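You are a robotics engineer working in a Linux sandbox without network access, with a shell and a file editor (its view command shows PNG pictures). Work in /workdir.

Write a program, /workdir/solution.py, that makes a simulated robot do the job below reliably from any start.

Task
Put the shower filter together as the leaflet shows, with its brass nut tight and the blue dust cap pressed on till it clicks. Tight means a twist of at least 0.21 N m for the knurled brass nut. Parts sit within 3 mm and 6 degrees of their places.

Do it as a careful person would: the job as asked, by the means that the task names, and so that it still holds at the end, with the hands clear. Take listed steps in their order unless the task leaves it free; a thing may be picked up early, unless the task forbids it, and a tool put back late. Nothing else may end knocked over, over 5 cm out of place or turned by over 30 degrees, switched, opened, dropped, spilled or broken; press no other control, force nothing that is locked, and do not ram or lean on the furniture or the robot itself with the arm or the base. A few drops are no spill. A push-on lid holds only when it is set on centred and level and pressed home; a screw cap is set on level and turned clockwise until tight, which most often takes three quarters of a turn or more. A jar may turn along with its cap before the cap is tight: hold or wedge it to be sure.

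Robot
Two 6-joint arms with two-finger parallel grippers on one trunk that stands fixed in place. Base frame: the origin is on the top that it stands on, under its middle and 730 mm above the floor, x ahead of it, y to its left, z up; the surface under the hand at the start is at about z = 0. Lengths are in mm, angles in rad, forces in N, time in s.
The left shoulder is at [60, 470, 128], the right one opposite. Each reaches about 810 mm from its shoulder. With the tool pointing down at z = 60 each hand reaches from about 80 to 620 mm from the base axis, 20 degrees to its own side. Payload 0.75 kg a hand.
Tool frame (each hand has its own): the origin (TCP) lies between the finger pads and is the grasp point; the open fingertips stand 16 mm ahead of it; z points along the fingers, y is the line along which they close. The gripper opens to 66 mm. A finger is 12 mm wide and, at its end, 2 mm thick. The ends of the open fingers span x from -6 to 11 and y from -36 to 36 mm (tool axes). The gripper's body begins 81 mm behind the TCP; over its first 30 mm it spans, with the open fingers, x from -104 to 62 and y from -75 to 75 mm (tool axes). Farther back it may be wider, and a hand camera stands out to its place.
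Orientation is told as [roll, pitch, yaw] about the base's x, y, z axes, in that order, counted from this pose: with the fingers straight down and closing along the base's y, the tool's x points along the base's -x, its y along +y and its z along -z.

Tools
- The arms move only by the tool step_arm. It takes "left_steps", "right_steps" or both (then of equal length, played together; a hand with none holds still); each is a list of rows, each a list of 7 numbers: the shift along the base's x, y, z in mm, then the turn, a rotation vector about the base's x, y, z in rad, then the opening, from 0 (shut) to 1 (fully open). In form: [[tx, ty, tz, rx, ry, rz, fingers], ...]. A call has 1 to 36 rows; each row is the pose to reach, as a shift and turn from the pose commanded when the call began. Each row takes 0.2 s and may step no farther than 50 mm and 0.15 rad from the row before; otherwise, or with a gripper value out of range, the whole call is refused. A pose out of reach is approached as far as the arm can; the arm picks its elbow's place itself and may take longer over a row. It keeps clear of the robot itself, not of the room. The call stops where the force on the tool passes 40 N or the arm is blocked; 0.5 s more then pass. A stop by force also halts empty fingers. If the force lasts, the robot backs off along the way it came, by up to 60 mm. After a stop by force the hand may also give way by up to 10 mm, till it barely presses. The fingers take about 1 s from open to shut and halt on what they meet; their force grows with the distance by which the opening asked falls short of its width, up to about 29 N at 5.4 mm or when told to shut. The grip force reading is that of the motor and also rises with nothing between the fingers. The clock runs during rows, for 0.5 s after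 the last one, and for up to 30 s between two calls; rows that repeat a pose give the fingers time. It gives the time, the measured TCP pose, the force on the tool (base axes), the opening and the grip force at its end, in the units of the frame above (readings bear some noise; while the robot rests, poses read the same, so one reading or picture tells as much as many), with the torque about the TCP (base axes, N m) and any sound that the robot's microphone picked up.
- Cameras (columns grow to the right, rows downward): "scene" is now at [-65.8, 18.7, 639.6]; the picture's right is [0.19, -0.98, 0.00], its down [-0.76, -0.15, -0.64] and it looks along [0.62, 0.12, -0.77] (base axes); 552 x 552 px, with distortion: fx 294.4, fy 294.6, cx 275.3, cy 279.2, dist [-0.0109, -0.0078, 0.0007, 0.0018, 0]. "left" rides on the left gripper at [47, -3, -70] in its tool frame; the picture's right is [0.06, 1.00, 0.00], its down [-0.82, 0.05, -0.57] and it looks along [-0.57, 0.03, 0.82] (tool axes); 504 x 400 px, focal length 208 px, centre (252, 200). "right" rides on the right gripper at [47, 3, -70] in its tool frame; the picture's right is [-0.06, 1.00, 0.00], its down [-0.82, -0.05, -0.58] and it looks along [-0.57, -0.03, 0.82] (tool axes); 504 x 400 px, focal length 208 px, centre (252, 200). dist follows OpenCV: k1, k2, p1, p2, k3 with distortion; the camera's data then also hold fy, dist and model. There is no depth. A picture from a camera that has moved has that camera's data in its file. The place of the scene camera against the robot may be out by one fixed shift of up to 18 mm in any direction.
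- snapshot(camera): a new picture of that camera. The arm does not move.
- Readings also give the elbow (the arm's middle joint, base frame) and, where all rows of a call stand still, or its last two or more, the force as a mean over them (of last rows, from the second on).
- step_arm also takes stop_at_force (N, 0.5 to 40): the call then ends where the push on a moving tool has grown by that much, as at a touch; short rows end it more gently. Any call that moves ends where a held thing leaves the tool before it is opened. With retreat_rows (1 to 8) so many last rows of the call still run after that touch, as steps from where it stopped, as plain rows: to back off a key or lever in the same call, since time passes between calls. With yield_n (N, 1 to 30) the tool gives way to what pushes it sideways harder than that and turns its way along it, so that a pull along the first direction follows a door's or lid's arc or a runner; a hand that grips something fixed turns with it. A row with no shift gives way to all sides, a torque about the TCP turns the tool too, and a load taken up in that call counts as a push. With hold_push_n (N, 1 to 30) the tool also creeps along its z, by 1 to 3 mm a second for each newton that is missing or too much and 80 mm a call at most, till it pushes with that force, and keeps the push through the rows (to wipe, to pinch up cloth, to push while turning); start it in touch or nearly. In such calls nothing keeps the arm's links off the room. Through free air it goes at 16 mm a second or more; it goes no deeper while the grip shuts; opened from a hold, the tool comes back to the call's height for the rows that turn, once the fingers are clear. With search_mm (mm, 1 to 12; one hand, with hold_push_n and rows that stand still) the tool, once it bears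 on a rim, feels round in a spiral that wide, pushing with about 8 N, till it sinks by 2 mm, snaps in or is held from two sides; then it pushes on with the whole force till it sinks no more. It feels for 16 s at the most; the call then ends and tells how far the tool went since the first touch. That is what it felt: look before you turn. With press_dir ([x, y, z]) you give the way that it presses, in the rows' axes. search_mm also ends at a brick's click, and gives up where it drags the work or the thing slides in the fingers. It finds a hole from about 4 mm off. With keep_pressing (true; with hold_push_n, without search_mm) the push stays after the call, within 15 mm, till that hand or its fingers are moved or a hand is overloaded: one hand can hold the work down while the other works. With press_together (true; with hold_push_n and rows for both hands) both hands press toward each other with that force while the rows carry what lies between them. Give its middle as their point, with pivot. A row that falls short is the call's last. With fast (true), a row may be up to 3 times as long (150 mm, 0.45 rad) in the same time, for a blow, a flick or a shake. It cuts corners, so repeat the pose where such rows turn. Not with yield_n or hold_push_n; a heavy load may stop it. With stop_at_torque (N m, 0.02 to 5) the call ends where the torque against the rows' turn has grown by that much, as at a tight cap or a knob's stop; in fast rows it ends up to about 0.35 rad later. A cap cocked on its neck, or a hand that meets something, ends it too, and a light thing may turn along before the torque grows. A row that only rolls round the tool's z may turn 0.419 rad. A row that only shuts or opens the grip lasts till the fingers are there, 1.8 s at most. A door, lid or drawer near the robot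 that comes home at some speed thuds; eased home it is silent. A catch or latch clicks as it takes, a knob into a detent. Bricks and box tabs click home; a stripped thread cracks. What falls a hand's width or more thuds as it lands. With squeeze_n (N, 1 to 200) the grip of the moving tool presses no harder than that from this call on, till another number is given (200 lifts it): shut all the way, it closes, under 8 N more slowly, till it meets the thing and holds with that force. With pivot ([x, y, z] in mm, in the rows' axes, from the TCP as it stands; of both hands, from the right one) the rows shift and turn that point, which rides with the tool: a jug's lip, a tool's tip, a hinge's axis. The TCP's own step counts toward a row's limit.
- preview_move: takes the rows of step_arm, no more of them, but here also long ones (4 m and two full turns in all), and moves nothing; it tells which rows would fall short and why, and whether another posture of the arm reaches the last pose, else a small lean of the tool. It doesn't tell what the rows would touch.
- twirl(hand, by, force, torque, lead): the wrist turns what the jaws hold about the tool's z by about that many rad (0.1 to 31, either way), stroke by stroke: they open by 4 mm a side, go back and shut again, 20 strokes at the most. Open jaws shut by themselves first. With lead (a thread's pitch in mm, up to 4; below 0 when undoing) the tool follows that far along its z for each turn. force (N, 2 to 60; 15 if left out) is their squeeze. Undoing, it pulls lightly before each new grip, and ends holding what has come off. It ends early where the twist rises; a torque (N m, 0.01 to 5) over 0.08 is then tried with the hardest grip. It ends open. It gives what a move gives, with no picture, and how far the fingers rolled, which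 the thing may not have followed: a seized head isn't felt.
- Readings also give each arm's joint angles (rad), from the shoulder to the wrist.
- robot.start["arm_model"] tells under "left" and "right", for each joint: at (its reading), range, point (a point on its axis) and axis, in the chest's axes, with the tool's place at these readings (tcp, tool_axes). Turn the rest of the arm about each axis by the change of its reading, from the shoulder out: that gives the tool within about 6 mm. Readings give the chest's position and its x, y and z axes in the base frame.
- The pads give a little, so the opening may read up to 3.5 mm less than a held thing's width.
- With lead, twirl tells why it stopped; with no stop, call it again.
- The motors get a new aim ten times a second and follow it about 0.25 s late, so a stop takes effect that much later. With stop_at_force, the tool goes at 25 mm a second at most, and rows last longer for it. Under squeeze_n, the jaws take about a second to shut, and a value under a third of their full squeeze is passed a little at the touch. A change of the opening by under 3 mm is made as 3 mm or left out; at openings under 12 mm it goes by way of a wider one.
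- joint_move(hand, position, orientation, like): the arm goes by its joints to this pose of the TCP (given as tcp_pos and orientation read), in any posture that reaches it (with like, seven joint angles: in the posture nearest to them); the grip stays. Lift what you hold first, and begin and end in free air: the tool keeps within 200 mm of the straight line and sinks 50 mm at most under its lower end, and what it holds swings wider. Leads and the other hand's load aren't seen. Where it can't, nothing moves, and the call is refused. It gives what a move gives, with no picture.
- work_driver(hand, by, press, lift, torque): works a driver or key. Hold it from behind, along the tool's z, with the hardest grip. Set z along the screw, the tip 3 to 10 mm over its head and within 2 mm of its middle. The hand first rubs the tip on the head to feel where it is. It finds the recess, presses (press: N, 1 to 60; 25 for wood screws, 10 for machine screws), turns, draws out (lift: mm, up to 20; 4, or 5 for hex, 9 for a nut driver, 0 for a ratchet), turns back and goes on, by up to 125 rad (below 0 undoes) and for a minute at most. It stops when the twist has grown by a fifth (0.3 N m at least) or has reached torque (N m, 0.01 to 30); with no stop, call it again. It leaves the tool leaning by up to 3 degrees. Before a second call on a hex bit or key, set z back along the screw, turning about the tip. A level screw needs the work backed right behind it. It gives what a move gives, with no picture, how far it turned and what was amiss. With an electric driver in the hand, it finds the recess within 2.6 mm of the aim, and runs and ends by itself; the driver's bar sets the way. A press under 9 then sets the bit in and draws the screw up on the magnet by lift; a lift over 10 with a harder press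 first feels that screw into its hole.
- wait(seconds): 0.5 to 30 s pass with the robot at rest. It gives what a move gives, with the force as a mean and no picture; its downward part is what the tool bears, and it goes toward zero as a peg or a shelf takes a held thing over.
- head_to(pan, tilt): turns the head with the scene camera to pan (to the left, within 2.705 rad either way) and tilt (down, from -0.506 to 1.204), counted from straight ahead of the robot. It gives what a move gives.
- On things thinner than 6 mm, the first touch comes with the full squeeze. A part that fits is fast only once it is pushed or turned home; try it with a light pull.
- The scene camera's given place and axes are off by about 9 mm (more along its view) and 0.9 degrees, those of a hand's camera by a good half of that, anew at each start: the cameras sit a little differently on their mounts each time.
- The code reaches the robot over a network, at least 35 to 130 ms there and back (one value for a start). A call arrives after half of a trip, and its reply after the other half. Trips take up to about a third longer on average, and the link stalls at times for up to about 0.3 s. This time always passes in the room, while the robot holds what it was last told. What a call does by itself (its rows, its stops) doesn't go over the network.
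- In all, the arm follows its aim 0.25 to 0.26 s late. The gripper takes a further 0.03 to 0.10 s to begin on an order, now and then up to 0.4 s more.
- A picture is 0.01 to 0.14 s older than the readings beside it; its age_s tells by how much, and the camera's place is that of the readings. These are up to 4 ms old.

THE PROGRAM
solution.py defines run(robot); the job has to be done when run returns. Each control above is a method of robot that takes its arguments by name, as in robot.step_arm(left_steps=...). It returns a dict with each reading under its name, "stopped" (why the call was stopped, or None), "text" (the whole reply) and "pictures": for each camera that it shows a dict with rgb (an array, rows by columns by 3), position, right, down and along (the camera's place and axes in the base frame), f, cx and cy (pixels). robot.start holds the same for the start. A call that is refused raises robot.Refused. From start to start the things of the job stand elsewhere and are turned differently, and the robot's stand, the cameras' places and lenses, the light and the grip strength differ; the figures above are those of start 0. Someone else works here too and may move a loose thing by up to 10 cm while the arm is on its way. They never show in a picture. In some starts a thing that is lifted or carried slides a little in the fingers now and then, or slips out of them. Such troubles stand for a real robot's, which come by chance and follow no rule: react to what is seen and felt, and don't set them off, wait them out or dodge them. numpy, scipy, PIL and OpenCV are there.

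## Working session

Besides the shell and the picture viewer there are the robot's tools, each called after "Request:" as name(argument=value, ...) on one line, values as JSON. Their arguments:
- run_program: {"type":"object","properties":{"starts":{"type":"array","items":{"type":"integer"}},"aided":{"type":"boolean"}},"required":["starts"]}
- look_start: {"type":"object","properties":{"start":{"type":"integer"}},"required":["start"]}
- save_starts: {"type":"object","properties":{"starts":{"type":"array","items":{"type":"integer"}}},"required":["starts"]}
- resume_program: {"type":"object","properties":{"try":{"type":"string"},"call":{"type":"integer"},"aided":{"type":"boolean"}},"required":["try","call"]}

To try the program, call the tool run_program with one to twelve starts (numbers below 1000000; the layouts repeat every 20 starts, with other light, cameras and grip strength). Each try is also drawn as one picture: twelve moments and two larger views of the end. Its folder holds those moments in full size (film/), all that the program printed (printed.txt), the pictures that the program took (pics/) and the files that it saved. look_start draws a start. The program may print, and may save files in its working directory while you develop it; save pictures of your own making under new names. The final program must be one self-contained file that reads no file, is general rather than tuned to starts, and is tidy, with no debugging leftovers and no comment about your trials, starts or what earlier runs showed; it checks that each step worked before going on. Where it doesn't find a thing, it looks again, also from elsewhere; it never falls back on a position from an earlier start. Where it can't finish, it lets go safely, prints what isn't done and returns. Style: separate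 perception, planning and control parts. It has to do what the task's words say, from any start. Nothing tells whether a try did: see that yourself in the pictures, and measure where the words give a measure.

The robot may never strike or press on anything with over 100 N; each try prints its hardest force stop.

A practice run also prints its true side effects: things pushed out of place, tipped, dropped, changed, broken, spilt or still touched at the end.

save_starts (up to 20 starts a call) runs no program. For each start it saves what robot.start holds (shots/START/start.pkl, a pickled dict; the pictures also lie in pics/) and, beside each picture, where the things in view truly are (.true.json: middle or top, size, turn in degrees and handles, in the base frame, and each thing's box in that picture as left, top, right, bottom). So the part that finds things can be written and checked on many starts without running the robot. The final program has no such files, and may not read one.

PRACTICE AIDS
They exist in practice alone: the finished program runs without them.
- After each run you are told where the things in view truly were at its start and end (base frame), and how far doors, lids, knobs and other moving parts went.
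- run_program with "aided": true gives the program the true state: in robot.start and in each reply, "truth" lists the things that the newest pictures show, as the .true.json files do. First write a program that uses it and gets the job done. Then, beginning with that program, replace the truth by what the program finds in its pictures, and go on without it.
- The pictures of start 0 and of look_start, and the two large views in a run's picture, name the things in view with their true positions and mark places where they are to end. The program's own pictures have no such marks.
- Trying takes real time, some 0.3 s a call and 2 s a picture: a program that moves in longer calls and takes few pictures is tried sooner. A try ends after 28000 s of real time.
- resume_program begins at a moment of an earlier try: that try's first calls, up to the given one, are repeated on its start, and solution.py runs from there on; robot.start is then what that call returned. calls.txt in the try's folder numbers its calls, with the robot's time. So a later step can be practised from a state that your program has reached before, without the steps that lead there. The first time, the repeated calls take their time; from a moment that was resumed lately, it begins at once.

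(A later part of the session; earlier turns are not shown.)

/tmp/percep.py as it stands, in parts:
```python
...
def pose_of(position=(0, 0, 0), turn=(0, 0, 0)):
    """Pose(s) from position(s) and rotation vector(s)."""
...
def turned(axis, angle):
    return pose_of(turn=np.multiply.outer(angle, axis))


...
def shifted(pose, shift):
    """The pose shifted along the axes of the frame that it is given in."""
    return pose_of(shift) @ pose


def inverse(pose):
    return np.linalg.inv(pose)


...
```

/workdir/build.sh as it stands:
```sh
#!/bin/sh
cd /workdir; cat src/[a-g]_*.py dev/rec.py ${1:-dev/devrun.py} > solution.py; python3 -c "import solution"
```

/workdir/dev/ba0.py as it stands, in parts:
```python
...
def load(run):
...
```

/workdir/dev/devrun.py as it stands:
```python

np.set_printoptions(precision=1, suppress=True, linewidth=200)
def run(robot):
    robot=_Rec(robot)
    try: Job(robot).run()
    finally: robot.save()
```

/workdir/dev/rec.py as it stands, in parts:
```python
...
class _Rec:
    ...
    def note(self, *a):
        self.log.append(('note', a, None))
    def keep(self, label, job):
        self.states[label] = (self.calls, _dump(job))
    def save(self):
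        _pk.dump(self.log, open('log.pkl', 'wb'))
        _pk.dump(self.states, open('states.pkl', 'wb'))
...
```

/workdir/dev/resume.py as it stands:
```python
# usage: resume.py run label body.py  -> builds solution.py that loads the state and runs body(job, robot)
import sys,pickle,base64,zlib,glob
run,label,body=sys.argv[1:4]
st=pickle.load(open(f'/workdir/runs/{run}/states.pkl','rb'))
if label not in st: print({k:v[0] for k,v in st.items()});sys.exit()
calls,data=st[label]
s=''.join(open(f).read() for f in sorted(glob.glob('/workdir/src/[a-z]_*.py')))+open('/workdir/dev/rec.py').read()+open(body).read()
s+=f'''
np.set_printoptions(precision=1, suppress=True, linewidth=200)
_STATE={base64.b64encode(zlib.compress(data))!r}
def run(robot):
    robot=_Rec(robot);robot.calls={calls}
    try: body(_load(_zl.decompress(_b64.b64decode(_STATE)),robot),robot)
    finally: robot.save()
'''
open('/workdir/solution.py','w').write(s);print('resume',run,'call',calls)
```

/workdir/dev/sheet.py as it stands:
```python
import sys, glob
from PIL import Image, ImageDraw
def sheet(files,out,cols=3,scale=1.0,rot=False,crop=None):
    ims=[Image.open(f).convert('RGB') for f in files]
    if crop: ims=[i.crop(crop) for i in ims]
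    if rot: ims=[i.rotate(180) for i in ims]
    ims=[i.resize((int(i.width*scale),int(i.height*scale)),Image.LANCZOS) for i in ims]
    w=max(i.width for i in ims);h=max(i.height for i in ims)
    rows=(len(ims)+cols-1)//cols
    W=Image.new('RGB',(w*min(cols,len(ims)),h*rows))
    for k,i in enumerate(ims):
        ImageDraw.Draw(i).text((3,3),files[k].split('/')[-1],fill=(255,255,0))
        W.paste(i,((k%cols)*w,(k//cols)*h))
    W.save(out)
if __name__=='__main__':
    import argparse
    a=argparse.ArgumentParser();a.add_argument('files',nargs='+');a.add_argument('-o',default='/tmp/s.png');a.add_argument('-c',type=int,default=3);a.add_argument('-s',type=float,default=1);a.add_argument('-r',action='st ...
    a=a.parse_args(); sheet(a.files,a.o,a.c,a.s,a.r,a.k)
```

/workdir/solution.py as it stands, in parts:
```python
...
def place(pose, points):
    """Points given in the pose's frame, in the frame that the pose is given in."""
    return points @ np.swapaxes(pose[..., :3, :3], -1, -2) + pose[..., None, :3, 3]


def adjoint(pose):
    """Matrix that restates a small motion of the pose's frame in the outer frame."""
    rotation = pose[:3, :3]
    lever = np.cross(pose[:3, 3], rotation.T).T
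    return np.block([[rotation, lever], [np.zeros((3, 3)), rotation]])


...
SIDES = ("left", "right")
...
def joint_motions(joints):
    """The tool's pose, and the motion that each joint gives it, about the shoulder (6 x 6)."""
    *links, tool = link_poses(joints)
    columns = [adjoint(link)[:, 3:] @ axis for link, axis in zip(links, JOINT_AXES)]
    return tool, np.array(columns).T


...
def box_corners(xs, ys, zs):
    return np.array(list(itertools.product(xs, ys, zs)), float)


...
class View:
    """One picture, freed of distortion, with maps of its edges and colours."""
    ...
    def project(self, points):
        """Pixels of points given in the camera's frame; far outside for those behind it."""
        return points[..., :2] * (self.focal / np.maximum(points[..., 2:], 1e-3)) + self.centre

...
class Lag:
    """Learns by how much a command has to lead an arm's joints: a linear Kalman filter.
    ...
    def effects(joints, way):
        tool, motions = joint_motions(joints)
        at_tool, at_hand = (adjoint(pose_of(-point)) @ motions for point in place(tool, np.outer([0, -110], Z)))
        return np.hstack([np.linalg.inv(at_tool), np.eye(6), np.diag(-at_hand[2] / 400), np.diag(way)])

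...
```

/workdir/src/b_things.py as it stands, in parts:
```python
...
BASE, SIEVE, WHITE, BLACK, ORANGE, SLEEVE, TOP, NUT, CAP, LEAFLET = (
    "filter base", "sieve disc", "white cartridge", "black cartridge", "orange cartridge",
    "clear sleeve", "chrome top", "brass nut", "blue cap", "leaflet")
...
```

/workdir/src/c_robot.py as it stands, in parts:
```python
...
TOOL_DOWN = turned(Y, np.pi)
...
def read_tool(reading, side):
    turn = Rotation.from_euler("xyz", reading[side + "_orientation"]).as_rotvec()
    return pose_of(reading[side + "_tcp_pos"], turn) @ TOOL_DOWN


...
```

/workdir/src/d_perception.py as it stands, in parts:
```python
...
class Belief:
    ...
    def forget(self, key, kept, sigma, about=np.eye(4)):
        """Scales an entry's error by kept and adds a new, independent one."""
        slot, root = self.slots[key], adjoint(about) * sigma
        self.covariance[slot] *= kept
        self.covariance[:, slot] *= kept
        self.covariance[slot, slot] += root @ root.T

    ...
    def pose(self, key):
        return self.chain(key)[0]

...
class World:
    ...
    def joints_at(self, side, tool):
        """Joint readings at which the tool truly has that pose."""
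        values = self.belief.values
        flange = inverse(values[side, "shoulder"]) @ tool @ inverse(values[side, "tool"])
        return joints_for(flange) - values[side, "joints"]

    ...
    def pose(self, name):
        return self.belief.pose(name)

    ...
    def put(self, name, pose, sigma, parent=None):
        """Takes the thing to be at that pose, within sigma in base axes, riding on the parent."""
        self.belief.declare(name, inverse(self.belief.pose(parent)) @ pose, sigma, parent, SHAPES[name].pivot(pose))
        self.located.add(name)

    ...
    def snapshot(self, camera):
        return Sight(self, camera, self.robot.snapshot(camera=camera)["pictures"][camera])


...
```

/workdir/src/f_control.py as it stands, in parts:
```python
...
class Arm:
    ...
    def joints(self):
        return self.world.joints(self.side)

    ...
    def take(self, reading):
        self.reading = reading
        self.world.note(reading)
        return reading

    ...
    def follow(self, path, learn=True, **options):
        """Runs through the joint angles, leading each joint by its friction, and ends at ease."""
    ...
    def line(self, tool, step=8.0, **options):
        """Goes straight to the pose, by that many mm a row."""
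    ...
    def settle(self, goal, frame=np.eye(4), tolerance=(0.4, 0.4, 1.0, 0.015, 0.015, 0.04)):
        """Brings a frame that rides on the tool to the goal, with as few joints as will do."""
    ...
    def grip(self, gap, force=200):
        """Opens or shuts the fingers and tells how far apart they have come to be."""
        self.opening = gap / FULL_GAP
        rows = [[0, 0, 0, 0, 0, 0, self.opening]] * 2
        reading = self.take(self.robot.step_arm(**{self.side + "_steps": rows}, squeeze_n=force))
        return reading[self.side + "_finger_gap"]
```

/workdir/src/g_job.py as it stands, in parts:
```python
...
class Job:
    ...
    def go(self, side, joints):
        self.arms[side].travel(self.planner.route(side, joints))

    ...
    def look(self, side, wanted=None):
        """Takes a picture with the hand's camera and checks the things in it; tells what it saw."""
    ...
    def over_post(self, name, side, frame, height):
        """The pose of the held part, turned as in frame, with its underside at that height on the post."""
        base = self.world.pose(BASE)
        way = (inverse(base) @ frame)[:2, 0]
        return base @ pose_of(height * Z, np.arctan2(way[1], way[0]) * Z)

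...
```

View /tmp/s.png

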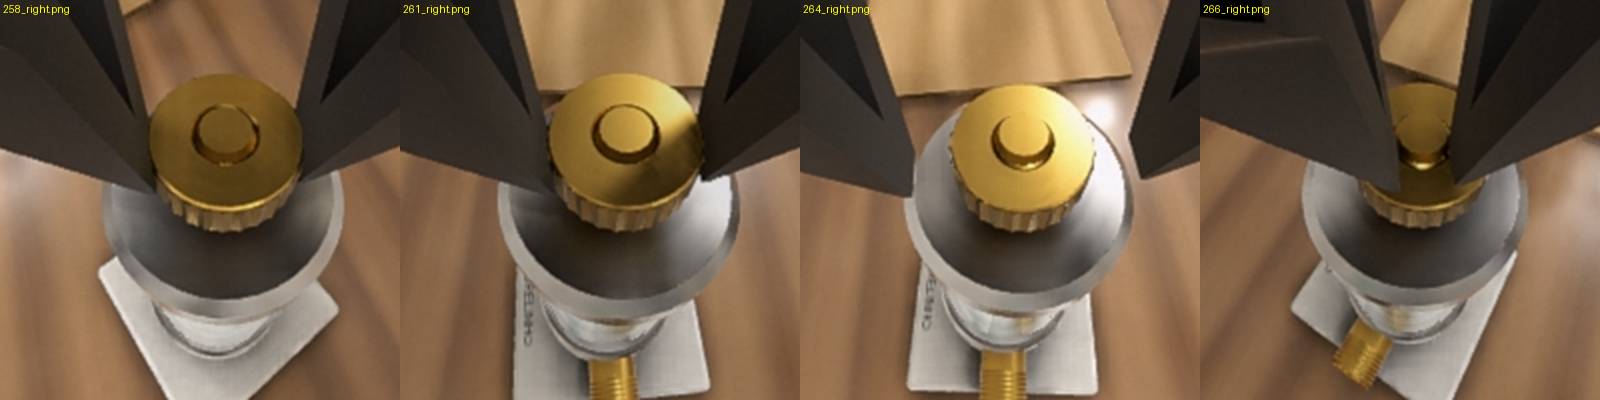

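View /workdir/runs/009_start9/film.png

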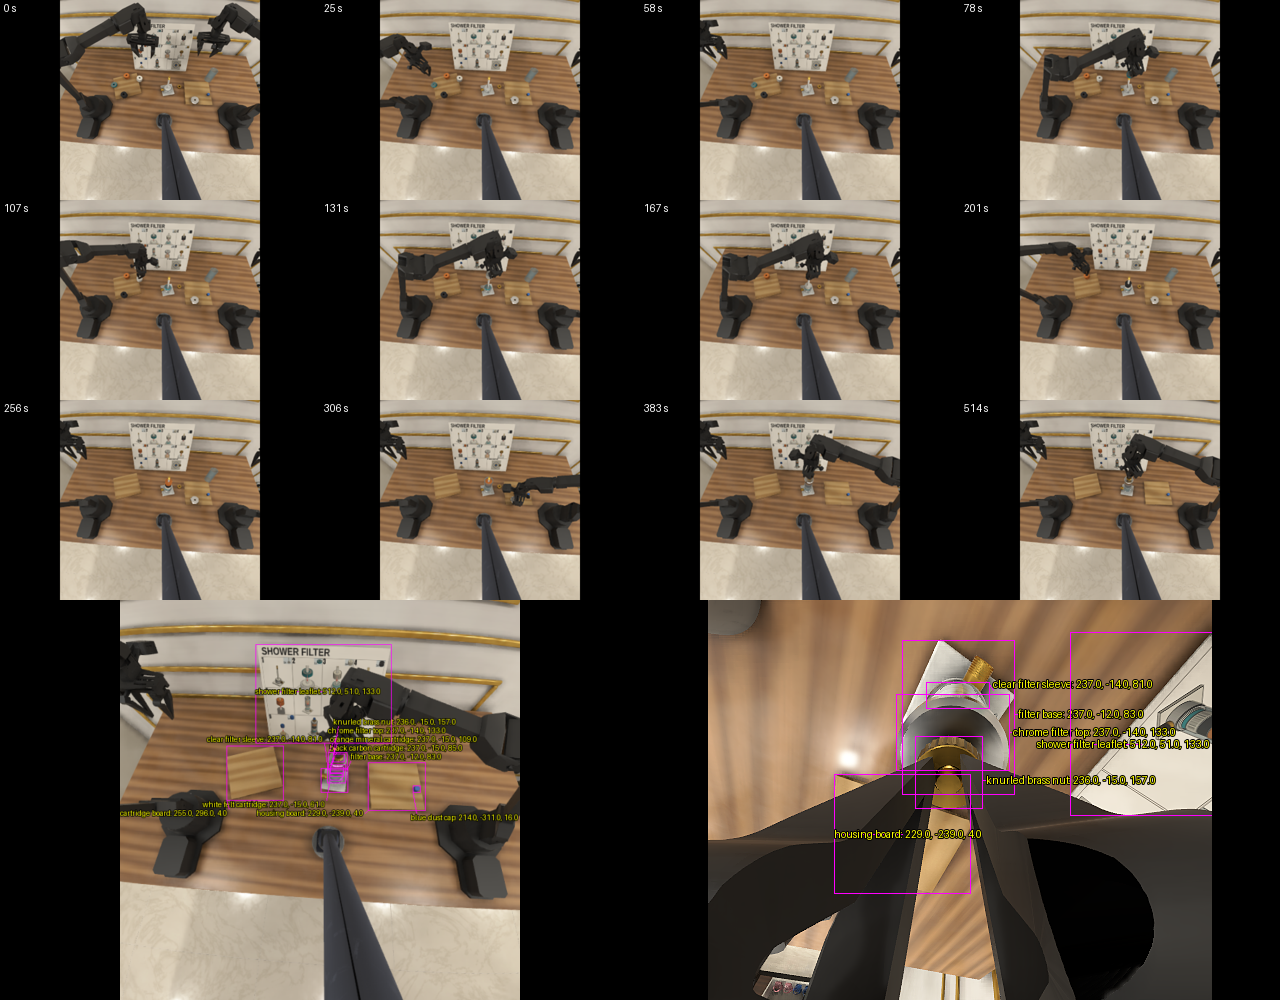

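```bash
cd /workdir; cat > dev/xc.py <<'E'
def show(r,side='right'):
    print(r['stopped'],r['time'],r[side+'_tcp_pos'],r[side+'_orientation'],r[side+'_force'],r[side+'_torque'],r[side+'_finger_gap'],[l for l in r['text'].split('\n') if not l.startswith(('left_','right_','chest','head','time','right joints','left joints'))])
def tru(robot,cam='right',keys=('nut','base')):
    print('   T',[(t['name'][-8:],t['centre'],t['yaw'],t.get('tilt')) for t in robot.snapshot(camera=cam)['truth'] if any(k in t['name'] for k in keys)])
E
cat dev/xc.py - > dev/x1.py <<'E'
def body(job,robot):
    w=job.world;arm=job.arms['right']
    frame=w.pose(NUT)
    for z in (160,154,150,146,143):
        r=arm.line(job.over_post(NUT,'right',frame,z)@inverse(w.belief.values[NUT]),2,learn=False);show(r);print(w.pose(NUT)[:3,3]-w.pose(BASE)[:3,3])
        if z<155: tru(robot)
    arm.grip(46);tru(robot)
    robot.wait(seconds=2);tru(robot)
    robot.keep('down',job)
E
python3 dev/resume.py 008_start9 end dev/x1.py
```

```text
resume 008_start9 call 216
```

Request:
resume_program(try="008_start9", call=216, aided=true)

```text
start 9: the program ran to its end; ended at 391 s after 13 calls; force stops 0; side effects: none; picture: runs/010_start9/film.png
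truly, at the start (base frame, mm): filter base middle [237.0, -12.0, 83.0], turned 105.0 degrees; sieve disc middle [251.0, 391.0, 13.0], turned -12.0 degrees; white felt cartridge middle [314.0, 204.0, 17.0], turned 172.0 degrees; black carbon cartridge middle [169.0, 294.0, 20.0], turned 168.0 degrees; orange mineral cartridge middle [330.0, 305.0, 20.0], turned 96.0 degrees; clear filter sleeve middle [357.0, -332.0, 51.0], turned -2.0 degrees; chrome filter top middle [160.0, -208.0, 18.0], turned 62.0 degrees; knurled brass nut middle [269.0, -105.0, 6.0], turned -80.0 degrees; blue dust cap middle [214.0, -311.0, 16.0], turned 40.0 degrees; shower filter leaflet middle [512.0, 51.0, 133.0], turned -89.0 degrees; housing board middle [229.0, -239.0, 4.0], turned -88.0 degrees; cartridge board middle [255.0, 296.0, 4.0], turned -70.0 degrees
truly, at the end (base frame, mm): filter base middle [238.0, -14.0, 83.0], turned 105.0 degrees; white felt cartridge middle [239.0, -18.0, 61.0], turned 168.0 degrees; black carbon cartridge middle [239.0, -17.0, 85.0], turned 155.0 degrees; orange mineral cartridge middle [239.0, -17.0, 109.0], turned 67.0 degrees; clear filter sleeve middle [239.0, -17.0, 81.0], turned 58.0 degrees; chrome filter top middle [238.0, -17.0, 133.0], turned 47.0 degrees; knurled brass nut middle [239.0, -17.0, 158.0], turned 72.0 degrees; blue dust cap middle [214.0, -311.0, 16.0], turned 40.0 degrees; housing board middle [229.0, -239.0, 4.0], turned -88.0 degrees; shower filter leaflet middle [512.0, 51.0, 133.0], turned -89.0 degrees; cartridge board middle [255.0, 296.0, 4.0], turned -70.0 degrees
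None 378.1 [241.3, -17.0, 179.7] [-0.011, 0.03, 1.309] [-1.6, -0.1, -1.7] [-0.03, -0.09, -0.07] 27.9 []
[ -0.5  -0.4 160. ]
None 380.1 [241.9, -18.0, 171.7] [-0.014, 0.034, 1.309] [-3.6, -5.4, -3.8] [0.21, -0.18, -0.04] 27.9 []
[  0.1  -1.6 152. ]
   T [('ter base', [238.0, -14.0, 83.0], 105.0, 0), ('rass nut', [239.0, -17.0, 159.0], 72.0, 0)]
None 381.7 [241.9, -17.9, 171.4] [-0.014, 0.032, 1.307] [-1.7, -6.7, -3.2] [0.19, -0.18, 0.02] 27.9 []
[  0.1  -1.5 151.7]
   T [('ter base', [238.0, -14.0, 83.0], 105.0, 0), ('rass nut', [239.0, -17.0, 159.0], 72.0, 0)]
None 383.5 [241.8, -17.6, 170.9] [-0.014, 0.023, 1.307] [3.1, 10.6, 8.2] [-0.13, 0.08, 0.02] 27.9 []
[  0.1  -1.  151.2]
   T [('ter base', [238.0, -14.0, 83.0], 105.0, 0), ('rass nut', [239.0, -17.0, 158.0], 72.0, 0)]
None 385.7 [241.6, -17.7, 170.3] [-0.016, 0.014, 1.306] [5.6, 13.1, 14.0] [-0.35, 0.12, 0.0] 27.9 []
[ -0.1  -1.  150.6]
   T [('ter base', [238.0, -14.0, 83.0], 105.0, 0), ('rass nut', [239.0, -17.0, 158.0], 72.0, 0)]
   T [('ter base', [238.0, -14.0, 83.0], 105.0, 0), ('rass nut', [239.0, -17.0, 158.0], 72.0, 0)]
   T [('ter base', [238.0, -14.0, 83.0], 105.0, 0), ('rass nut', [239.0, -17.0, 158.0], 72.0, 0)]
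```

```bash
cd /workdir; cat dev/xc.py - > dev/x1.py <<'E'
def body(job,robot):
    w=job.world;arm=job.arms['right'];side='right'
    w.held[side]=None
    w.put(NUT,w.pose(BASE)@pose_of(152.5*Z),[.3,.3,1,.01,.01,0],BASE);w.stack.append(NUT)
    w.belief.forget(BASE,1,[2,2,0,0,0,.03])
    arm.line(shifted(arm.tool,6*Z),3)
    def roll(to,**o):
        j=arm.joints.copy();n=int(abs(to-j[5])/0.14)+1
        path=np.tile(j,(n,1));path[:,5]=np.linspace(j[5],to,n+1)[1:]
        return arm.follow(path,learn=False,**o)
    for k in range(4):
        arm.grip(46)
        roll(-2.6)
        seen=job.look(side)
        w.belief.forget(NUT,1,[0,0,2,0,0,0]);seen=job.look(side)
        z=w.belief.values[NUT][2,3]
        goal=job.over_post(NUT,side,arm.tool,z+4+11)@pose_of(turn=np.pi*X)
        e=arm.settle(goal,tolerance=(.4,.4,1,.015,.015,1))
        print(k,seen.get(NUT),seen.get(BASE),'z',round(z,1),e*[1,1,1,57,57,57],arm.joints)
        arm.grip(0,15)
        for to in (-0.9,0.9,2.6):
            r=roll(to);show(r)
        tru(robot)
    robot.keep('down',job)
E
python3 dev/resume.py 010_start9 down dev/x1.py
```

```text
resume 010_start9 call 229
```

Request:
resume_program(try="010_start9", call=229, aided=true)

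```text
start 9: the program ran to its end; ended at 513 s after 57 calls; force stops 0; side effects: sf nut is still touched; picture: runs/011_start9/film.png
truly, at the start (base frame, mm): filter base middle [237.0, -12.0, 83.0], turned 105.0 degrees; sieve disc middle [251.0, 391.0, 13.0], turned -12.0 degrees; white felt cartridge middle [314.0, 204.0, 17.0], turned 172.0 degrees; black carbon cartridge middle [169.0, 294.0, 20.0], turned 168.0 degrees; orange mineral cartridge middle [330.0, 305.0, 20.0], turned 96.0 degrees; clear filter sleeve middle [357.0, -332.0, 51.0], turned -2.0 degrees; chrome filter top middle [160.0, -208.0, 18.0], turned 62.0 degrees; knurled brass nut middle [269.0, -105.0, 6.0], turned -80.0 degrees; blue dust cap middle [214.0, -311.0, 16.0], turned 40.0 degrees; shower filter leaflet middle [512.0, 51.0, 133.0], turned -89.0 degrees; housing board middle [229.0, -239.0, 4.0], turned -88.0 degrees; cartridge board middle [255.0, 296.0, 4.0], turned -70.0 degrees
truly, at the end (base frame, mm): filter base middle [247.0, -10.0, 84.0], turned 31.0 degrees; white felt cartridge middle [244.0, -13.0, 62.0], turned 93.0 degrees; black carbon cartridge middle [244.0, -12.0, 86.0], turned 76.0 degrees; orange mineral cartridge middle [244.0, -12.0, 110.0], turned -14.0 degrees; clear filter sleeve middle [244.0, -13.0, 82.0], turned -17.0 degrees; chrome filter top middle [243.0, -12.0, 134.0], turned -31.0 degrees; knurled brass nut middle [243.0, -10.0, 154.0], turned -10.0 degrees; blue dust cap middle [214.0, -311.0, 16.0], turned 40.0 degrees; housing board middle [229.0, -239.0, 4.0], turned -88.0 degrees; shower filter leaflet middle [512.0, 51.0, 133.0], turned -89.0 degrees; cartridge board middle [255.0, 296.0, 4.0],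 turned -70.0 degrees
0 True True z 151.8 [-0.2  0.5 -0.7 -0.4 -1.  -0. ] [ 1.2  0.5  1.1 -0.   1.6 -2.6]
None 414.5 [240.5, -18.4, 166.8] [0.023, 0.028, 2.098] [0.6, 3.3, 0.1] [-0.04, 0.01, 0.05] 28.1 []
None 418.2 [240.0, -17.9, 166.0] [-0.026, 0.012, 0.295] [1.6, 4.8, 1.5] [0.0, 0.11, 0.04] 28.1 []
None 422.0 [239.6, -18.7, 165.9] [-0.003, -0.031, -1.401] [-3.8, -8.2, -1.5] [0.28, -0.02, 0.04] 28.1 []
   T [('ter base', [236.0, -14.0, 83.0], 102.0, 0), ('rass nut', [237.0, -17.0, 158.0], 134.0, 0)]
1 None True z 151.8 [-0.2  0.3 -0.  -0.1 -1.   0. ] [ 1.2  0.5  1.1 -0.   1.6 -2.6]
None 446.4 [238.9, -17.8, 166.6] [0.023, 0.021, 2.101] [0.3, 1.3, 0.0] [-0.04, -0.12, 0.02] 28.1 []
None 450.1 [237.0, -14.4, 165.7] [-0.011, 0.011, 0.302] [4.1, 18.2, 9.7] [-0.33, 0.01, 0.03] 28.1 []
None 453.9 [235.7, -14.6, 165.0] [-0.002, -0.014, -1.402] [-3.2, -7.2, -2.4] [0.22, -0.2, 0.01] 28.1 []
   T [('ter base', [233.0, -11.0, 84.0], 83.0, 1), ('rass nut', [233.0, -15.0, 156.0], -156.0, 1)]
2 None None z 151.8 [-0.  -0.3 -0.6 -0.4  0.2 -0.1] [ 1.2  0.5  1.1 -0.   1.6 -2.6]
None 474.5 [244.6, -18.5, 168.9] [-0.011, 0.03, 2.103] [2.8, 1.4, 4.4] [0.05, -0.13, 0.08] 24.7 []
None 478.7 [240.8, -16.2, 169.8] [-0.012, -0.021, 0.3] [-1.9, 3.3, 3.7] [-0.15, 0.08, 0.01] 24.1 []
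None 482.5 [238.4, -15.0, 172.6] [0.028, -0.002, -1.389] [-6.9, -13.3, -7.9] [0.37, -0.07, 0.05] 16.0 []
   T [('ter base', [240.0, -16.0, 90.0], 66.0, 8), ('rass nut', [239.0, -29.0, 160.0], -80.0, 8)]
3 None None z 151.8 [-0.3  0.1 -0.6 -0.9  0.5 -0.1] [ 1.2  0.5  1.1 -0.   1.6 -2.6]
None 505.0 [240.1, -16.4, 167.2] [-0.014, 0.033, 2.11] [2.5, 6.5, 0.3] [-0.31, 0.13, 0.03] 28.1 []
None 508.7 [245.6, -17.2, 166.4] [-0.025, -0.036, 0.298] [4.6, 3.7, -0.1] [0.02, 0.0, 0.07] 28.1 []
None 512.5 [245.8, -17.4, 165.9] [0.047, -0.023, -1.398] [-1.3, -4.0, 0.2] [-0.15, 0.19, 0.02] 28.1 []
   T [('ter base', [247.0, -10.0, 84.0], 31.0, 1), ('rass nut', [243.0, -10.0, 154.0], -10.0, 1)]
```

```bash
cd /workdir; ./build.sh; cat > dev/stiff.py <<'E'
import sys,pickle;sys.path.insert(0,'/workdir')
from solution import *
np.set_printoptions(precision=3,suppress=True,linewidth=200)
for run in sys.argv[1:]:
  L=pickle.load(open(f'/workdir/runs/{run}/log.pkl','rb'))
  for side in SIDES:
    D=[];T=[];G=[];W=[]
    for i,(n,k,r) in enumerate(L):
        if n=='note' and k[0]=='move' and k[1]==side:
            _,_,start,goal,way,cmd,mean,q=k
            r=L[i-1][2]
            if r['stopped']: continue
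            E=Lag.effects(goal,way);c=cmd-np.diag(way)@mean[18:]
            tool,M=joint_motions(q);J=adjoint(pose_of(-tool[:3,3]))@M
            tau=J.T@np.r_[np.array(r[side+'_force'])/1000,r[side+'_torque']]
            D.append(c-q);T.append(tau);G.append(np.diag(E[:,12:18]));W.append(way)
    D,T,G,W=map(np.array,(D,T,G,W))
    if len(D)<10: continue
    print(run,side,len(D))
    for j in range(6):
        A=np.c_[np.ones(len(D)),G[:,j],T[:,j]];x=np.linalg.lstsq(A[5:],D[5:,j],rcond=None)[0]
        print('  j',j+1,x*1000,'K',round(-1/x[2],1),'res',(A@x-D[:,j])[5:].std()*1000,'tau sd',T[:,j].std().round(2),'max',abs(T[:,j]).max().round(2))
E
OMP_NUM_THREADS=1 python3 dev/stiff.py 008_start9 008_start16 011_start9
```

```text
008_start9 left 84
  j 1 [3.2   0.    0.239] K -4177.2 res 1.3632179186649958 tau sd 0.25 max 0.64
  j 2 [ 17.279 -30.916   1.068] K -936.4 res 5.019755369042079 tau sd 1.64 max 4.47
  j 3 [  0.208 -11.346  -0.528] K 1895.7 res 6.496099318112989 tau sd 2.72 max 5.67
  j 4 [   7.134 -153.051   -2.641] K 378.7 res 1.7336094468129148 tau sd 0.11 max 0.34
  j 5 [ 2.464 47.808 -0.181] K 5536.2 res 5.350467499327292 tau sd 1.85 max 4.23
  j 6 [ 3.26  -0.     1.624] K -615.7 res 3.171792230054606 tau sd 0.03 max 0.09
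008_start9 right 49
  j 1 [ 1.152  0.    -0.572] K 1747.4 res 2.253435087531983 tau sd 0.26 max 0.85
  j 2 [ 16.112 -33.742   0.748] K -1336.2 res 3.4159249770600986 tau sd 0.85 max 2.1
  j 3 [-12.903  14.905  -0.733] K 1363.4 res 5.803267125368125 tau sd 1.84 max 3.83
  j 4 [-2.727 14.174 -5.937] K 168.4 res 5.344014641650741 tau sd 0.12 max 0.31
  j 5 [-2.282 47.897 -0.803] K 1245.5 res 4.272133429649428 tau sd 1.05 max 2.75
  j 6 [1.592 0.    4.76 ] K -210.1 res 5.0145200408412265 tau sd 0.02 max 0.05
008_start16 left 97
  j 1 [-1.99   0.     0.822] K -1216.9 res 4.163268080795112 tau sd 0.31 max 0.89
  j 2 [ 31.269 -37.961   0.04 ] K -24983.1 res 6.72384175991649 tau sd 1.59 max 3.88
  j 3 [-18.151  23.556   0.254] K -3942.0 res 9.662243649506218 tau sd 2.57 max 6.12
  j 4 [ 12.915 277.783  -0.586] K 1707.9 res 3.395750597213556 tau sd 0.12 max 0.29
  j 5 [-13.303 203.512  -0.343] K 2916.9 res 9.582892289226116 tau sd 1.8 max 4.06
  j 6 [ -8.418   0.    -55.416] K 18.0 res 6.844553936110702 tau sd 0.04 max 0.18
011_start9 right 34
  j 1 [ 0.741  0.    -4.892] K 204.4 res 2.0722986815716027 tau sd 0.51 max 1.47
  j 2 [-192.902  134.278   -0.494] K 2025.6 res 2.8324148704716996 tau sd 1.25 max 3.74
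  j 3 [ 201.93  -248.349    0.733] K -1365.0 res 4.3067352082797346 tau sd 2.09 max 6.27
  j 4 [ 0.512 39.199 -5.611] K 178.2 res 4.115127237552083 tau sd 0.23 max 0.59
  j 5 [-17.633 371.694  -3.484] K 287.0 res 5.217678173145122 tau sd 1.16 max 3.34
  j 6 [  2.97   -0.    -35.296] K 28.3 res 2.8168982086297127 tau sd 0.03 max 0.08
```

```bash
cd /workdir; ls runs/011_start9/film; python3 - <<'E'
from PIL import Image
import glob
fs=sorted(glob.glob('/workdir/shots/*/pics/000_scene.png'))
a=Image.open('/workdir/runs/008_start9/film/'+sorted(__import__('os').listdir('/workdir/runs/008_start9/film'))[0]);print(a.size)
ims=[Image.open(f'/workdir/shots/{n}/pics/000_scene.png') for n in (0,3,5,11)]
W=Image.new('RGB',(1600,800))
for i,im in enumerate(ims):
    W.paste(im.crop((0,60,552,336)).resize((800,400),Image.LANCZOS),((i%2)*800,(i//2)*400))
W.save('/tmp/s.png')
E
```

```text
00_375s.png
01_398s.png
02_398s.png
03_422s.png
04_422s.png
05_446s.png
06_446s.png
07_471s.png
08_471s.png
09_497s.png
10_497s.png
11_513s.png
(640, 400)
```

View /tmp/s.png

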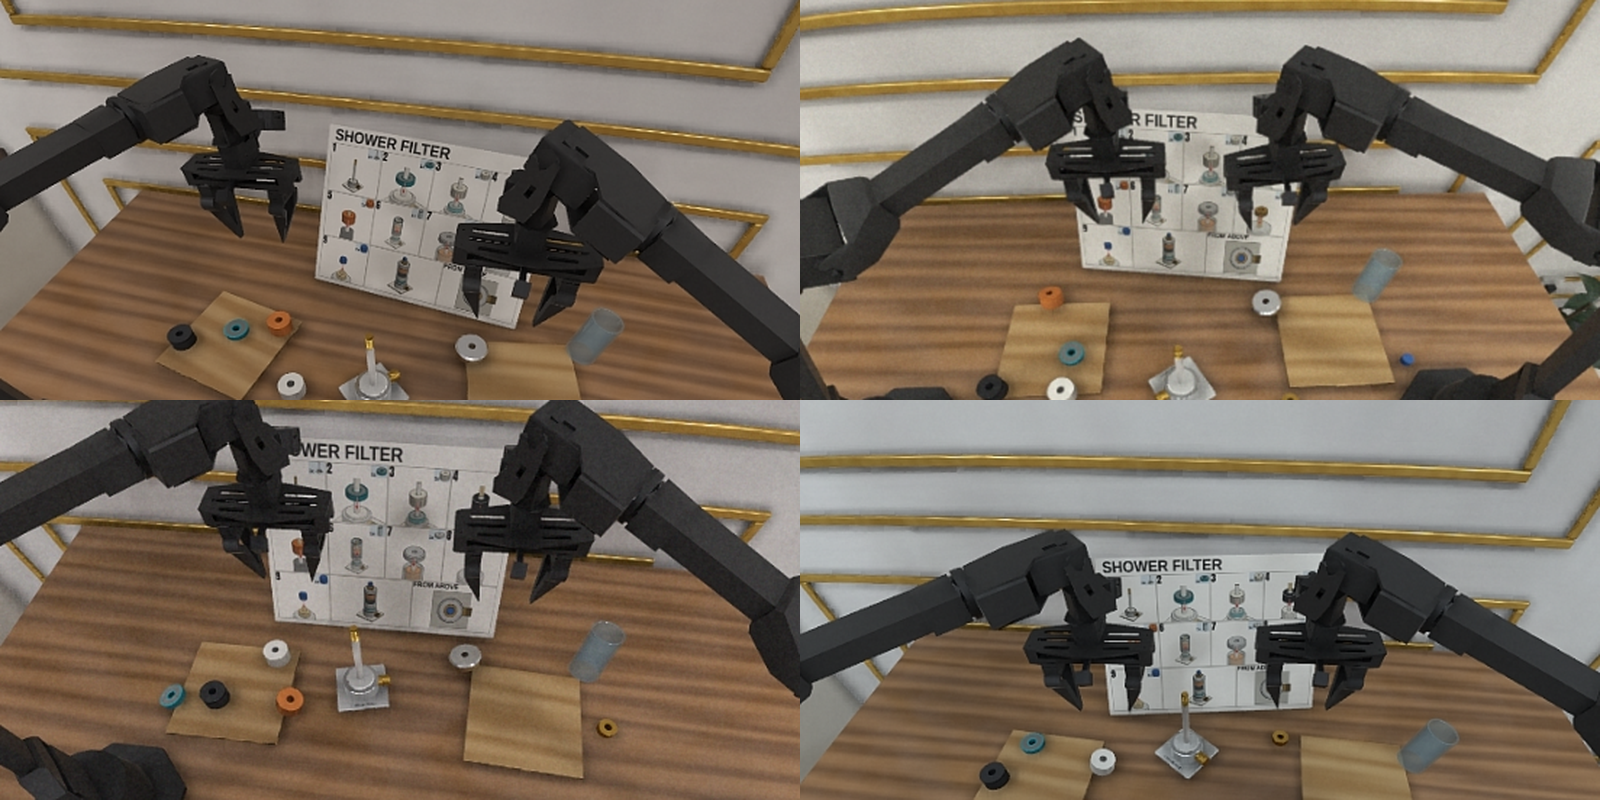

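```bash
cd /workdir; cat dev/xc.py - > dev/x1.py <<'E'
def body(job,robot):
    w=job.world;arm=job.arms['right'];side='right'
    w.held[side]=None
    w.put(NUT,w.pose(BASE)@pose_of(152.5*Z),[.3,.3,1,.01,.01,0],BASE);w.stack.append(NUT)
    w.belief.forget(BASE,1,[2,2,0,0,0,.03])
    arm.line(shifted(arm.tool,6*Z),3)
    def roll(to,**o):
        j=arm.joints.copy();n=int(abs(to-j[5])/0.14)+1
        path=np.tile(j,(n,1));path[:,5]=np.linspace(j[5],to,n+1)[1:]
        return arm.follow(path,learn=False,**o)
    z=152.5
    for k in range(3):
        arm.grip(46)
        roll(-2.5)
        w.belief.forget(BASE,1,[3,3,0,0,0,.1])
        w.belief.forget(NUT,1,[0,0,2,0,0,0]);seen=job.look(side)
        z=w.belief.values[NUT][2,3]
        goal=job.over_post(NUT,side,arm.tool,z+4+11)@pose_of(turn=np.pi*X)
        e=arm.settle(goal,tolerance=(.4,.4,1,.015,.015,1))
        print(k,seen.get(NUT),seen.get(BASE),'z',round(z,1),e*[1,1,1,57,57,57],arm.joints)
        arm.grip(0,200);show(arm.reading)
        r=arm.take(robot.step_arm(right_steps=[[0,0,0,0,0,0,0]]*5,hold_push_n=15,keep_pressing=True));show(r);tru(robot)
        for part in range(2):
            r=arm.take(robot.step_arm(right_steps=[[0,0,0,0,0,-0.14*i,0] for i in range(1,18)],hold_push_n=15));show(r)
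            tru(robot)
        arm.aim=read_tool(r,side);arm.lag.covariance[:3,:3]+=np.eye(3)*25
        arm.grip(46);show(arm.reading)
        arm.aim=read_tool(arm.reading,side)
        arm.line(shifted(arm.tool,6*Z),3);show(arm.reading)
    robot.keep('down',job)
E
python3 dev/resume.py 010_start9 down dev/x1.py
```

```text
resume 010_start9 call 229
```

Request:
resume_program(try="010_start9", call=229, aided=true)

```text
start 9: the program crashed; ended at 468 s after 45 calls; force stops 0; side effects: sf top is still touched; picture: runs/012_start9/film.png
truly, at the start (base frame, mm): filter base middle [237.0, -12.0, 83.0], turned 105.0 degrees; sieve disc middle [251.0, 391.0, 13.0], turned -12.0 degrees; white felt cartridge middle [314.0, 204.0, 17.0], turned 172.0 degrees; black carbon cartridge middle [169.0, 294.0, 20.0], turned 168.0 degrees; orange mineral cartridge middle [330.0, 305.0, 20.0], turned 96.0 degrees; clear filter sleeve middle [357.0, -332.0, 51.0], turned -2.0 degrees; chrome filter top middle [160.0, -208.0, 18.0], turned 62.0 degrees; knurled brass nut middle [269.0, -105.0, 6.0], turned -80.0 degrees; blue dust cap middle [214.0, -311.0, 16.0], turned 40.0 degrees; shower filter leaflet middle [512.0, 51.0, 133.0], turned -89.0 degrees; housing board middle [229.0, -239.0, 4.0], turned -88.0 degrees; cartridge board middle [255.0, 296.0, 4.0], turned -70.0 degrees
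truly, at the end (base frame, mm): filter base middle [212.0, 64.0, 92.0], turned 65.0 degrees; sieve disc middle [224.0, 55.0, 56.0], turned -103.0 degrees; white felt cartridge middle [218.0, 58.0, 71.0], turned 127.0 degrees; black carbon cartridge middle [209.0, 62.0, 93.0], turned 108.0 degrees; clear filter sleeve middle [211.0, 62.0, 90.0], turned -10.0 degrees; chrome filter top middle [192.0, 70.0, 137.0], turned -122.0 degrees; knurled brass nut middle [184.0, 74.0, 161.0], turned -95.0 degrees; blue dust cap middle [214.0, -311.0, 16.0], turned 40.0 degrees; housing board middle [229.0, -239.0, 4.0], turned -88.0 degrees; shower filter leaflet middle [512.0, 51.0, 133.0], turned -89.0 degrees; cartridge board middle [255.0, 296.0, 4.0], turned -70.0 degrees
', [245.0, -25.0, 158.0], 153.0, 0)]
None 421.6 [246.3, -26.1, 157.3] [0.004, -0.009, -1.047] [-2.1, -5.3, -2.5] [0.03, -0.01, -0.01] 45.5 []
None 423.4 [244.4, -19.0, 157.4] [0.029, 0.014, -1.075] [4.7, 8.8, 9.2] [-0.37, 0.28, 0.01] 45.7 []
1 None None z 151.8 [-0.4 -0.6 -0.4 -0.1 -0.6 -0.1] [ 1.2  0.5  1.1 -0.   1.6 -2.4]
None 444.5 [239.2, -17.3, 166.5] [0.026, -0.012, -2.648] [-0.2, 2.1, 2.9] [-0.17, 0.09, -0.03] 0.0 []
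None 446.1 [235.2, -14.8, 165.3] [0.006, 0.002, -2.642] [-0.2, 9.7, 21.1] [-0.35, -0.01, 0.01] 0.0 []
   T [('ter base', [242.0, 5.0, 90.0], 141.0, 9), ('rass nut', [256.0, 0.0, 164.0], -48.0, 9)]
None 450.1 [240.9, -17.9, 123.7] [0.021, 0.012, 1.256] [0.1, 1.4, 7.7] [-0.15, 0.02, 0.04] 0.0 []
   T [('ter base', [236.0, 30.0, 83.0], 118.0, 0), ('rass nut', [237.0, 28.0, 158.0], -50.0, 0)]
None 454.1 [234.9, -7.6, 97.9] [0.052, 0.04, -1.078] [-6.9, -2.6, 19.6] [0.8, -1.13, 0.37] 0.0 []
   T [('ter base', [265.0, 34.0, 95.0], 93.0, 15)]
None 456.2 [240.6, -15.2, 78.7] [0.017, 0.007, -1.125] [0.2, 1.4, 3.2] [0.25, -0.1, -0.03] 46.1 []
None 457.9 [233.0, -17.7, 75.6] [0.0, 0.0, -1.114] [4.6, 10.7, 0.9] [-0.13, 0.04, 0.04] 46.1 []
Traceback (most recent call last):
  File "solution.py", line 1504, in run
    try: body(_load(_zl.decompress(_b64.b64decode(_STATE)),robot),robot)
         ~~~~^^^^^^^^^^^^^^^^^^^^^^^^^^^^^^^^^^^^^^^^^^^^^^^^^^^^^^^^^^^
  File "solution.py", line 1487, in body
    e=arm.settle(goal,tolerance=(.4,.4,1,.015,.015,1))
  File "solution.py", line 1273, in settle
    self.follow(self.joints + steps[[cost.argmin()]])
    ~~~~~~~~~~~^^^^^^^^^^^^^^^^^^^^^^^^^^^^^^^^^^^^^^
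  File "solution.py", line 1232, in follow
    reading = self.play(commands, **options)
  File "solution.py", line 1217, in play
    reading = self.take(self.robot.step_arm(**{self.side + "_steps": np.array(rows).tolist()}, **options))
                        ~~~~~~~~~~~~~~~~~~~^^^^^^^^^^^^^^^^^^^^^^^^^^^^^^^^^^^^^^^^^^^^^^^^^^^^^^^^^^^^^^
  File "solution.py", line 1442, in call
    r = f(**kw)
Refused: row 2 steps farther than a row can; nothing moved
```

```bash
cd /workdir; head -12 runs/012_start9/printed.txt; f=$(ls runs/012_start9/pics/*.png | tail -10 | head -5); python3 dev/sheet.py $f -r -c 5 -s 1.3 -k 132 20 372 260
```

```text
0 True True z 151.8 [ 0.4  0.6 -1.6  0.  -1.  -0.1] [ 1.2  0.5  1.1 -0.   1.6 -2.5]
None 409.8 [241.9, -18.1, 168.1] [0.026, -0.019, -2.595] [-2.5, -5.5, -0.3] [0.06, -0.13, -0.03] 28.1 []
None 411.4 [242.7, -17.5, 164.7] [0.01, 0.004, -2.594] [2.5, 7.6, 16.4] [-0.35, 0.11, -0.02] 28.1 []
   T [('ter base', [238.0, -14.0, 83.0], 105.0, 0), ('rass nut', [239.0, -17.0, 158.0], 68.0, 0)]
None 415.4 [254.4, -20.6, 157.0] [-0.024, -0.019, 1.346] [8.9, 8.6, 22.5] [-1.06, -0.55, 0.62] 26.6 []
   T [('ter base', [254.0, -13.0, 83.0], 61.0, 0), ('rass nut', [252.0, -16.0, 158.0], -68.0, 0)]
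None 419.4 [247.3, -25.5, 157.3] [0.011, -0.005, -1.042] [-1.2, -13.8, 18.8] [-0.77, 0.7, 0.55] 26.6 []
   T [('ter base', [248.0, -26.0, 83.0], -12.0, 0), ('rass nut', [245.0, -25.0, 158.0], 153.0, 0)]
None 421.6 [246.3, -26.1, 157.3] [0.004, -0.009, -1.047] [-2.1, -5.3, -2.5] [0.03, -0.01, -0.01] 45.5 []
None 423.4 [244.4, -19.0, 157.4] [0.029, 0.014, -1.075] [4.7, 8.8, 9.2] [-0.37, 0.28, 0.01] 45.7 []
1 None None z 151.8 [-0.4 -0.6 -0.4 -0.1 -0.6 -0.1] [ 1.2  0.5  1.1 -0.   1.6 -2.4]
None 444.5 [239.2, -17.3, 166.5] [0.026, -0.012, -2.648] [-0.2, 2.1, 2.9] [-0.17, 0.09, -0.03] 0.0 []
```

View /tmp/s.png

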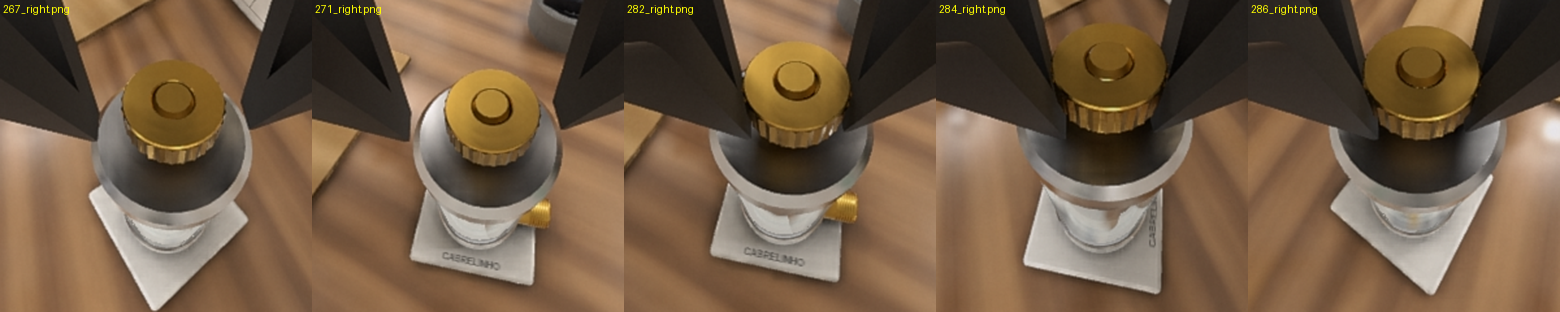

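```bash
cd /workdir; cat dev/xc.py - > dev/x1.py <<'E'
def body(job,robot):
    w=job.world;arm=job.arms['right'];side='right'
    w.held[side]=None
    w.put(NUT,w.pose(BASE)@pose_of(152.5*Z),[.3,.3,1,.01,.01,0],BASE);w.stack.append(NUT)
    arm.line(shifted(arm.tool,[0,-30,60]),10)
    def roll(to,**o):
        j=arm.joints.copy();n=int(abs(to-j[5])/0.14)+1
        path=np.tile(j,(n,1));path[:,5]=np.linspace(j[5],to,n+1)[1:]
        return arm.follow(path,learn=False,**o)
    tool=pose_of([240,130,310])@turned(Z,-np.pi/2)@turned(Y,-1.0)@TOOL_DOWN
    job.go('left',w.joints_at('left',tool))
    for gap,yaw in ((66,0),(66,np.pi/2),(66,-np.pi/2),(0,-np.pi/2)):
        arm.grip(gap);roll(arm.joints[0]-yaw)
        w.snapshot('left');robot.note('pair',w.belief.pose('left'),w.tool('right'),gap)
E
python3 dev/resume.py 010_start9 down dev/x1.py
```

```text
resume 010_start9 call 229
```

Request:
resume_program(try="010_start9", call=229)

```text
start 9: the program ran to its end; ended at 419 s after 14 calls; force stops 0; side effects: none; picture: runs/013_start9/film.png
truly, at the start (base frame, mm): filter base middle [237.0, -12.0, 83.0], turned 105.0 degrees; sieve disc middle [251.0, 391.0, 13.0], turned -12.0 degrees; white felt cartridge middle [314.0, 204.0, 17.0], turned 172.0 degrees; black carbon cartridge middle [169.0, 294.0, 20.0], turned 168.0 degrees; orange mineral cartridge middle [330.0, 305.0, 20.0], turned 96.0 degrees; clear filter sleeve middle [357.0, -332.0, 51.0], turned -2.0 degrees; chrome filter top middle [160.0, -208.0, 18.0], turned 62.0 degrees; knurled brass nut middle [269.0, -105.0, 6.0], turned -80.0 degrees; blue dust cap middle [214.0, -311.0, 16.0], turned 40.0 degrees; shower filter leaflet middle [512.0, 51.0, 133.0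], turned -89.0 degrees; housing board middle [229.0, -239.0, 4.0], turned -88.0 degrees; cartridge board middle [255.0, 296.0, 4.0], turned -70.0 degrees
truly, at the end (base frame, mm): filter base middle [238.0, -14.0, 83.0], turned 105.0 degrees; white felt cartridge middle [239.0, -18.0, 61.0], turned 168.0 degrees; black carbon cartridge middle [239.0, -17.0, 85.0], turned 155.0 degrees; orange mineral cartridge middle [239.0, -17.0, 109.0], turned 67.0 degrees; clear filter sleeve middle [239.0, -17.0, 81.0], turned 58.0 degrees; chrome filter top middle [238.0, -17.0, 133.0], turned 47.0 degrees; knurled brass nut middle [239.0, -17.0, 158.0], turned 72.0 degrees; blue dust cap middle [214.0, -311.0, 16.0], turned 40.0 degrees; housing board middle [229.0, -239.0, 4.0], turned -88.0 degrees; shower filter leaflet middle [512.0, 51.0, 133.0], turned -89.0 degrees; cartridge board middle [255.0, 296.0, 4.0], turned -70.0 degrees
```

```bash
cd /workdir; ./build.sh; cat > dev/hand_geo.py <<'E'
import sys,pickle;sys.path.insert(0,'/workdir')
from solution import *
from PIL import Image
L=pickle.load(open('/workdir/runs/013_start9/log.pkl','rb'));out=[]
boxes=[((-20,20),(-52,52),(-105,-81)),((-106,-35),(-25,25),(-135,-93)),((32,62),(-18,18),(-90,-58)),((-28,28),(-28,28),(-215,-105))]
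for i,(n,k,r) in enumerate(L):
    if n=='note' and k[0]=='pair':
        p=L[i-1][2]['pictures']['left'];v=View(p);T=inverse(k[1])@k[2];s=3
        im=cv2.resize((255*(p['rgb']/255.)**0.6).astype(np.uint8),None,fx=s,fy=s,interpolation=cv2.INTER_CUBIC)
        for b in boxes:
            c=box_corners(*b);px=(v.project(place(T,c))+.5)*s
            for a in range(8):
                for d in (1,2,4):
                    if not a&d: cv2.line(im,tuple(px[a].astype(int)),tuple(px[a|d].astype(int)),(0,255,0),1)
        m=(v.project(place(T,np.array([[0,0,-95.]])))[0]*s).astype(int)
        im=np.pad(im,((400,400),(400,400),(0,0)))[m[1]+400-300:m[1]+400+300,m[0]+400-380:m[0]+400+380]
        out.append(im[::-1,::-1])
Image.fromarray(np.vstack([np.hstack(out[:2]),np.hstack(out[2:])])).save('/tmp/s.png')
E
python3 dev/hand_geo.py
```

```text
(no output)
```

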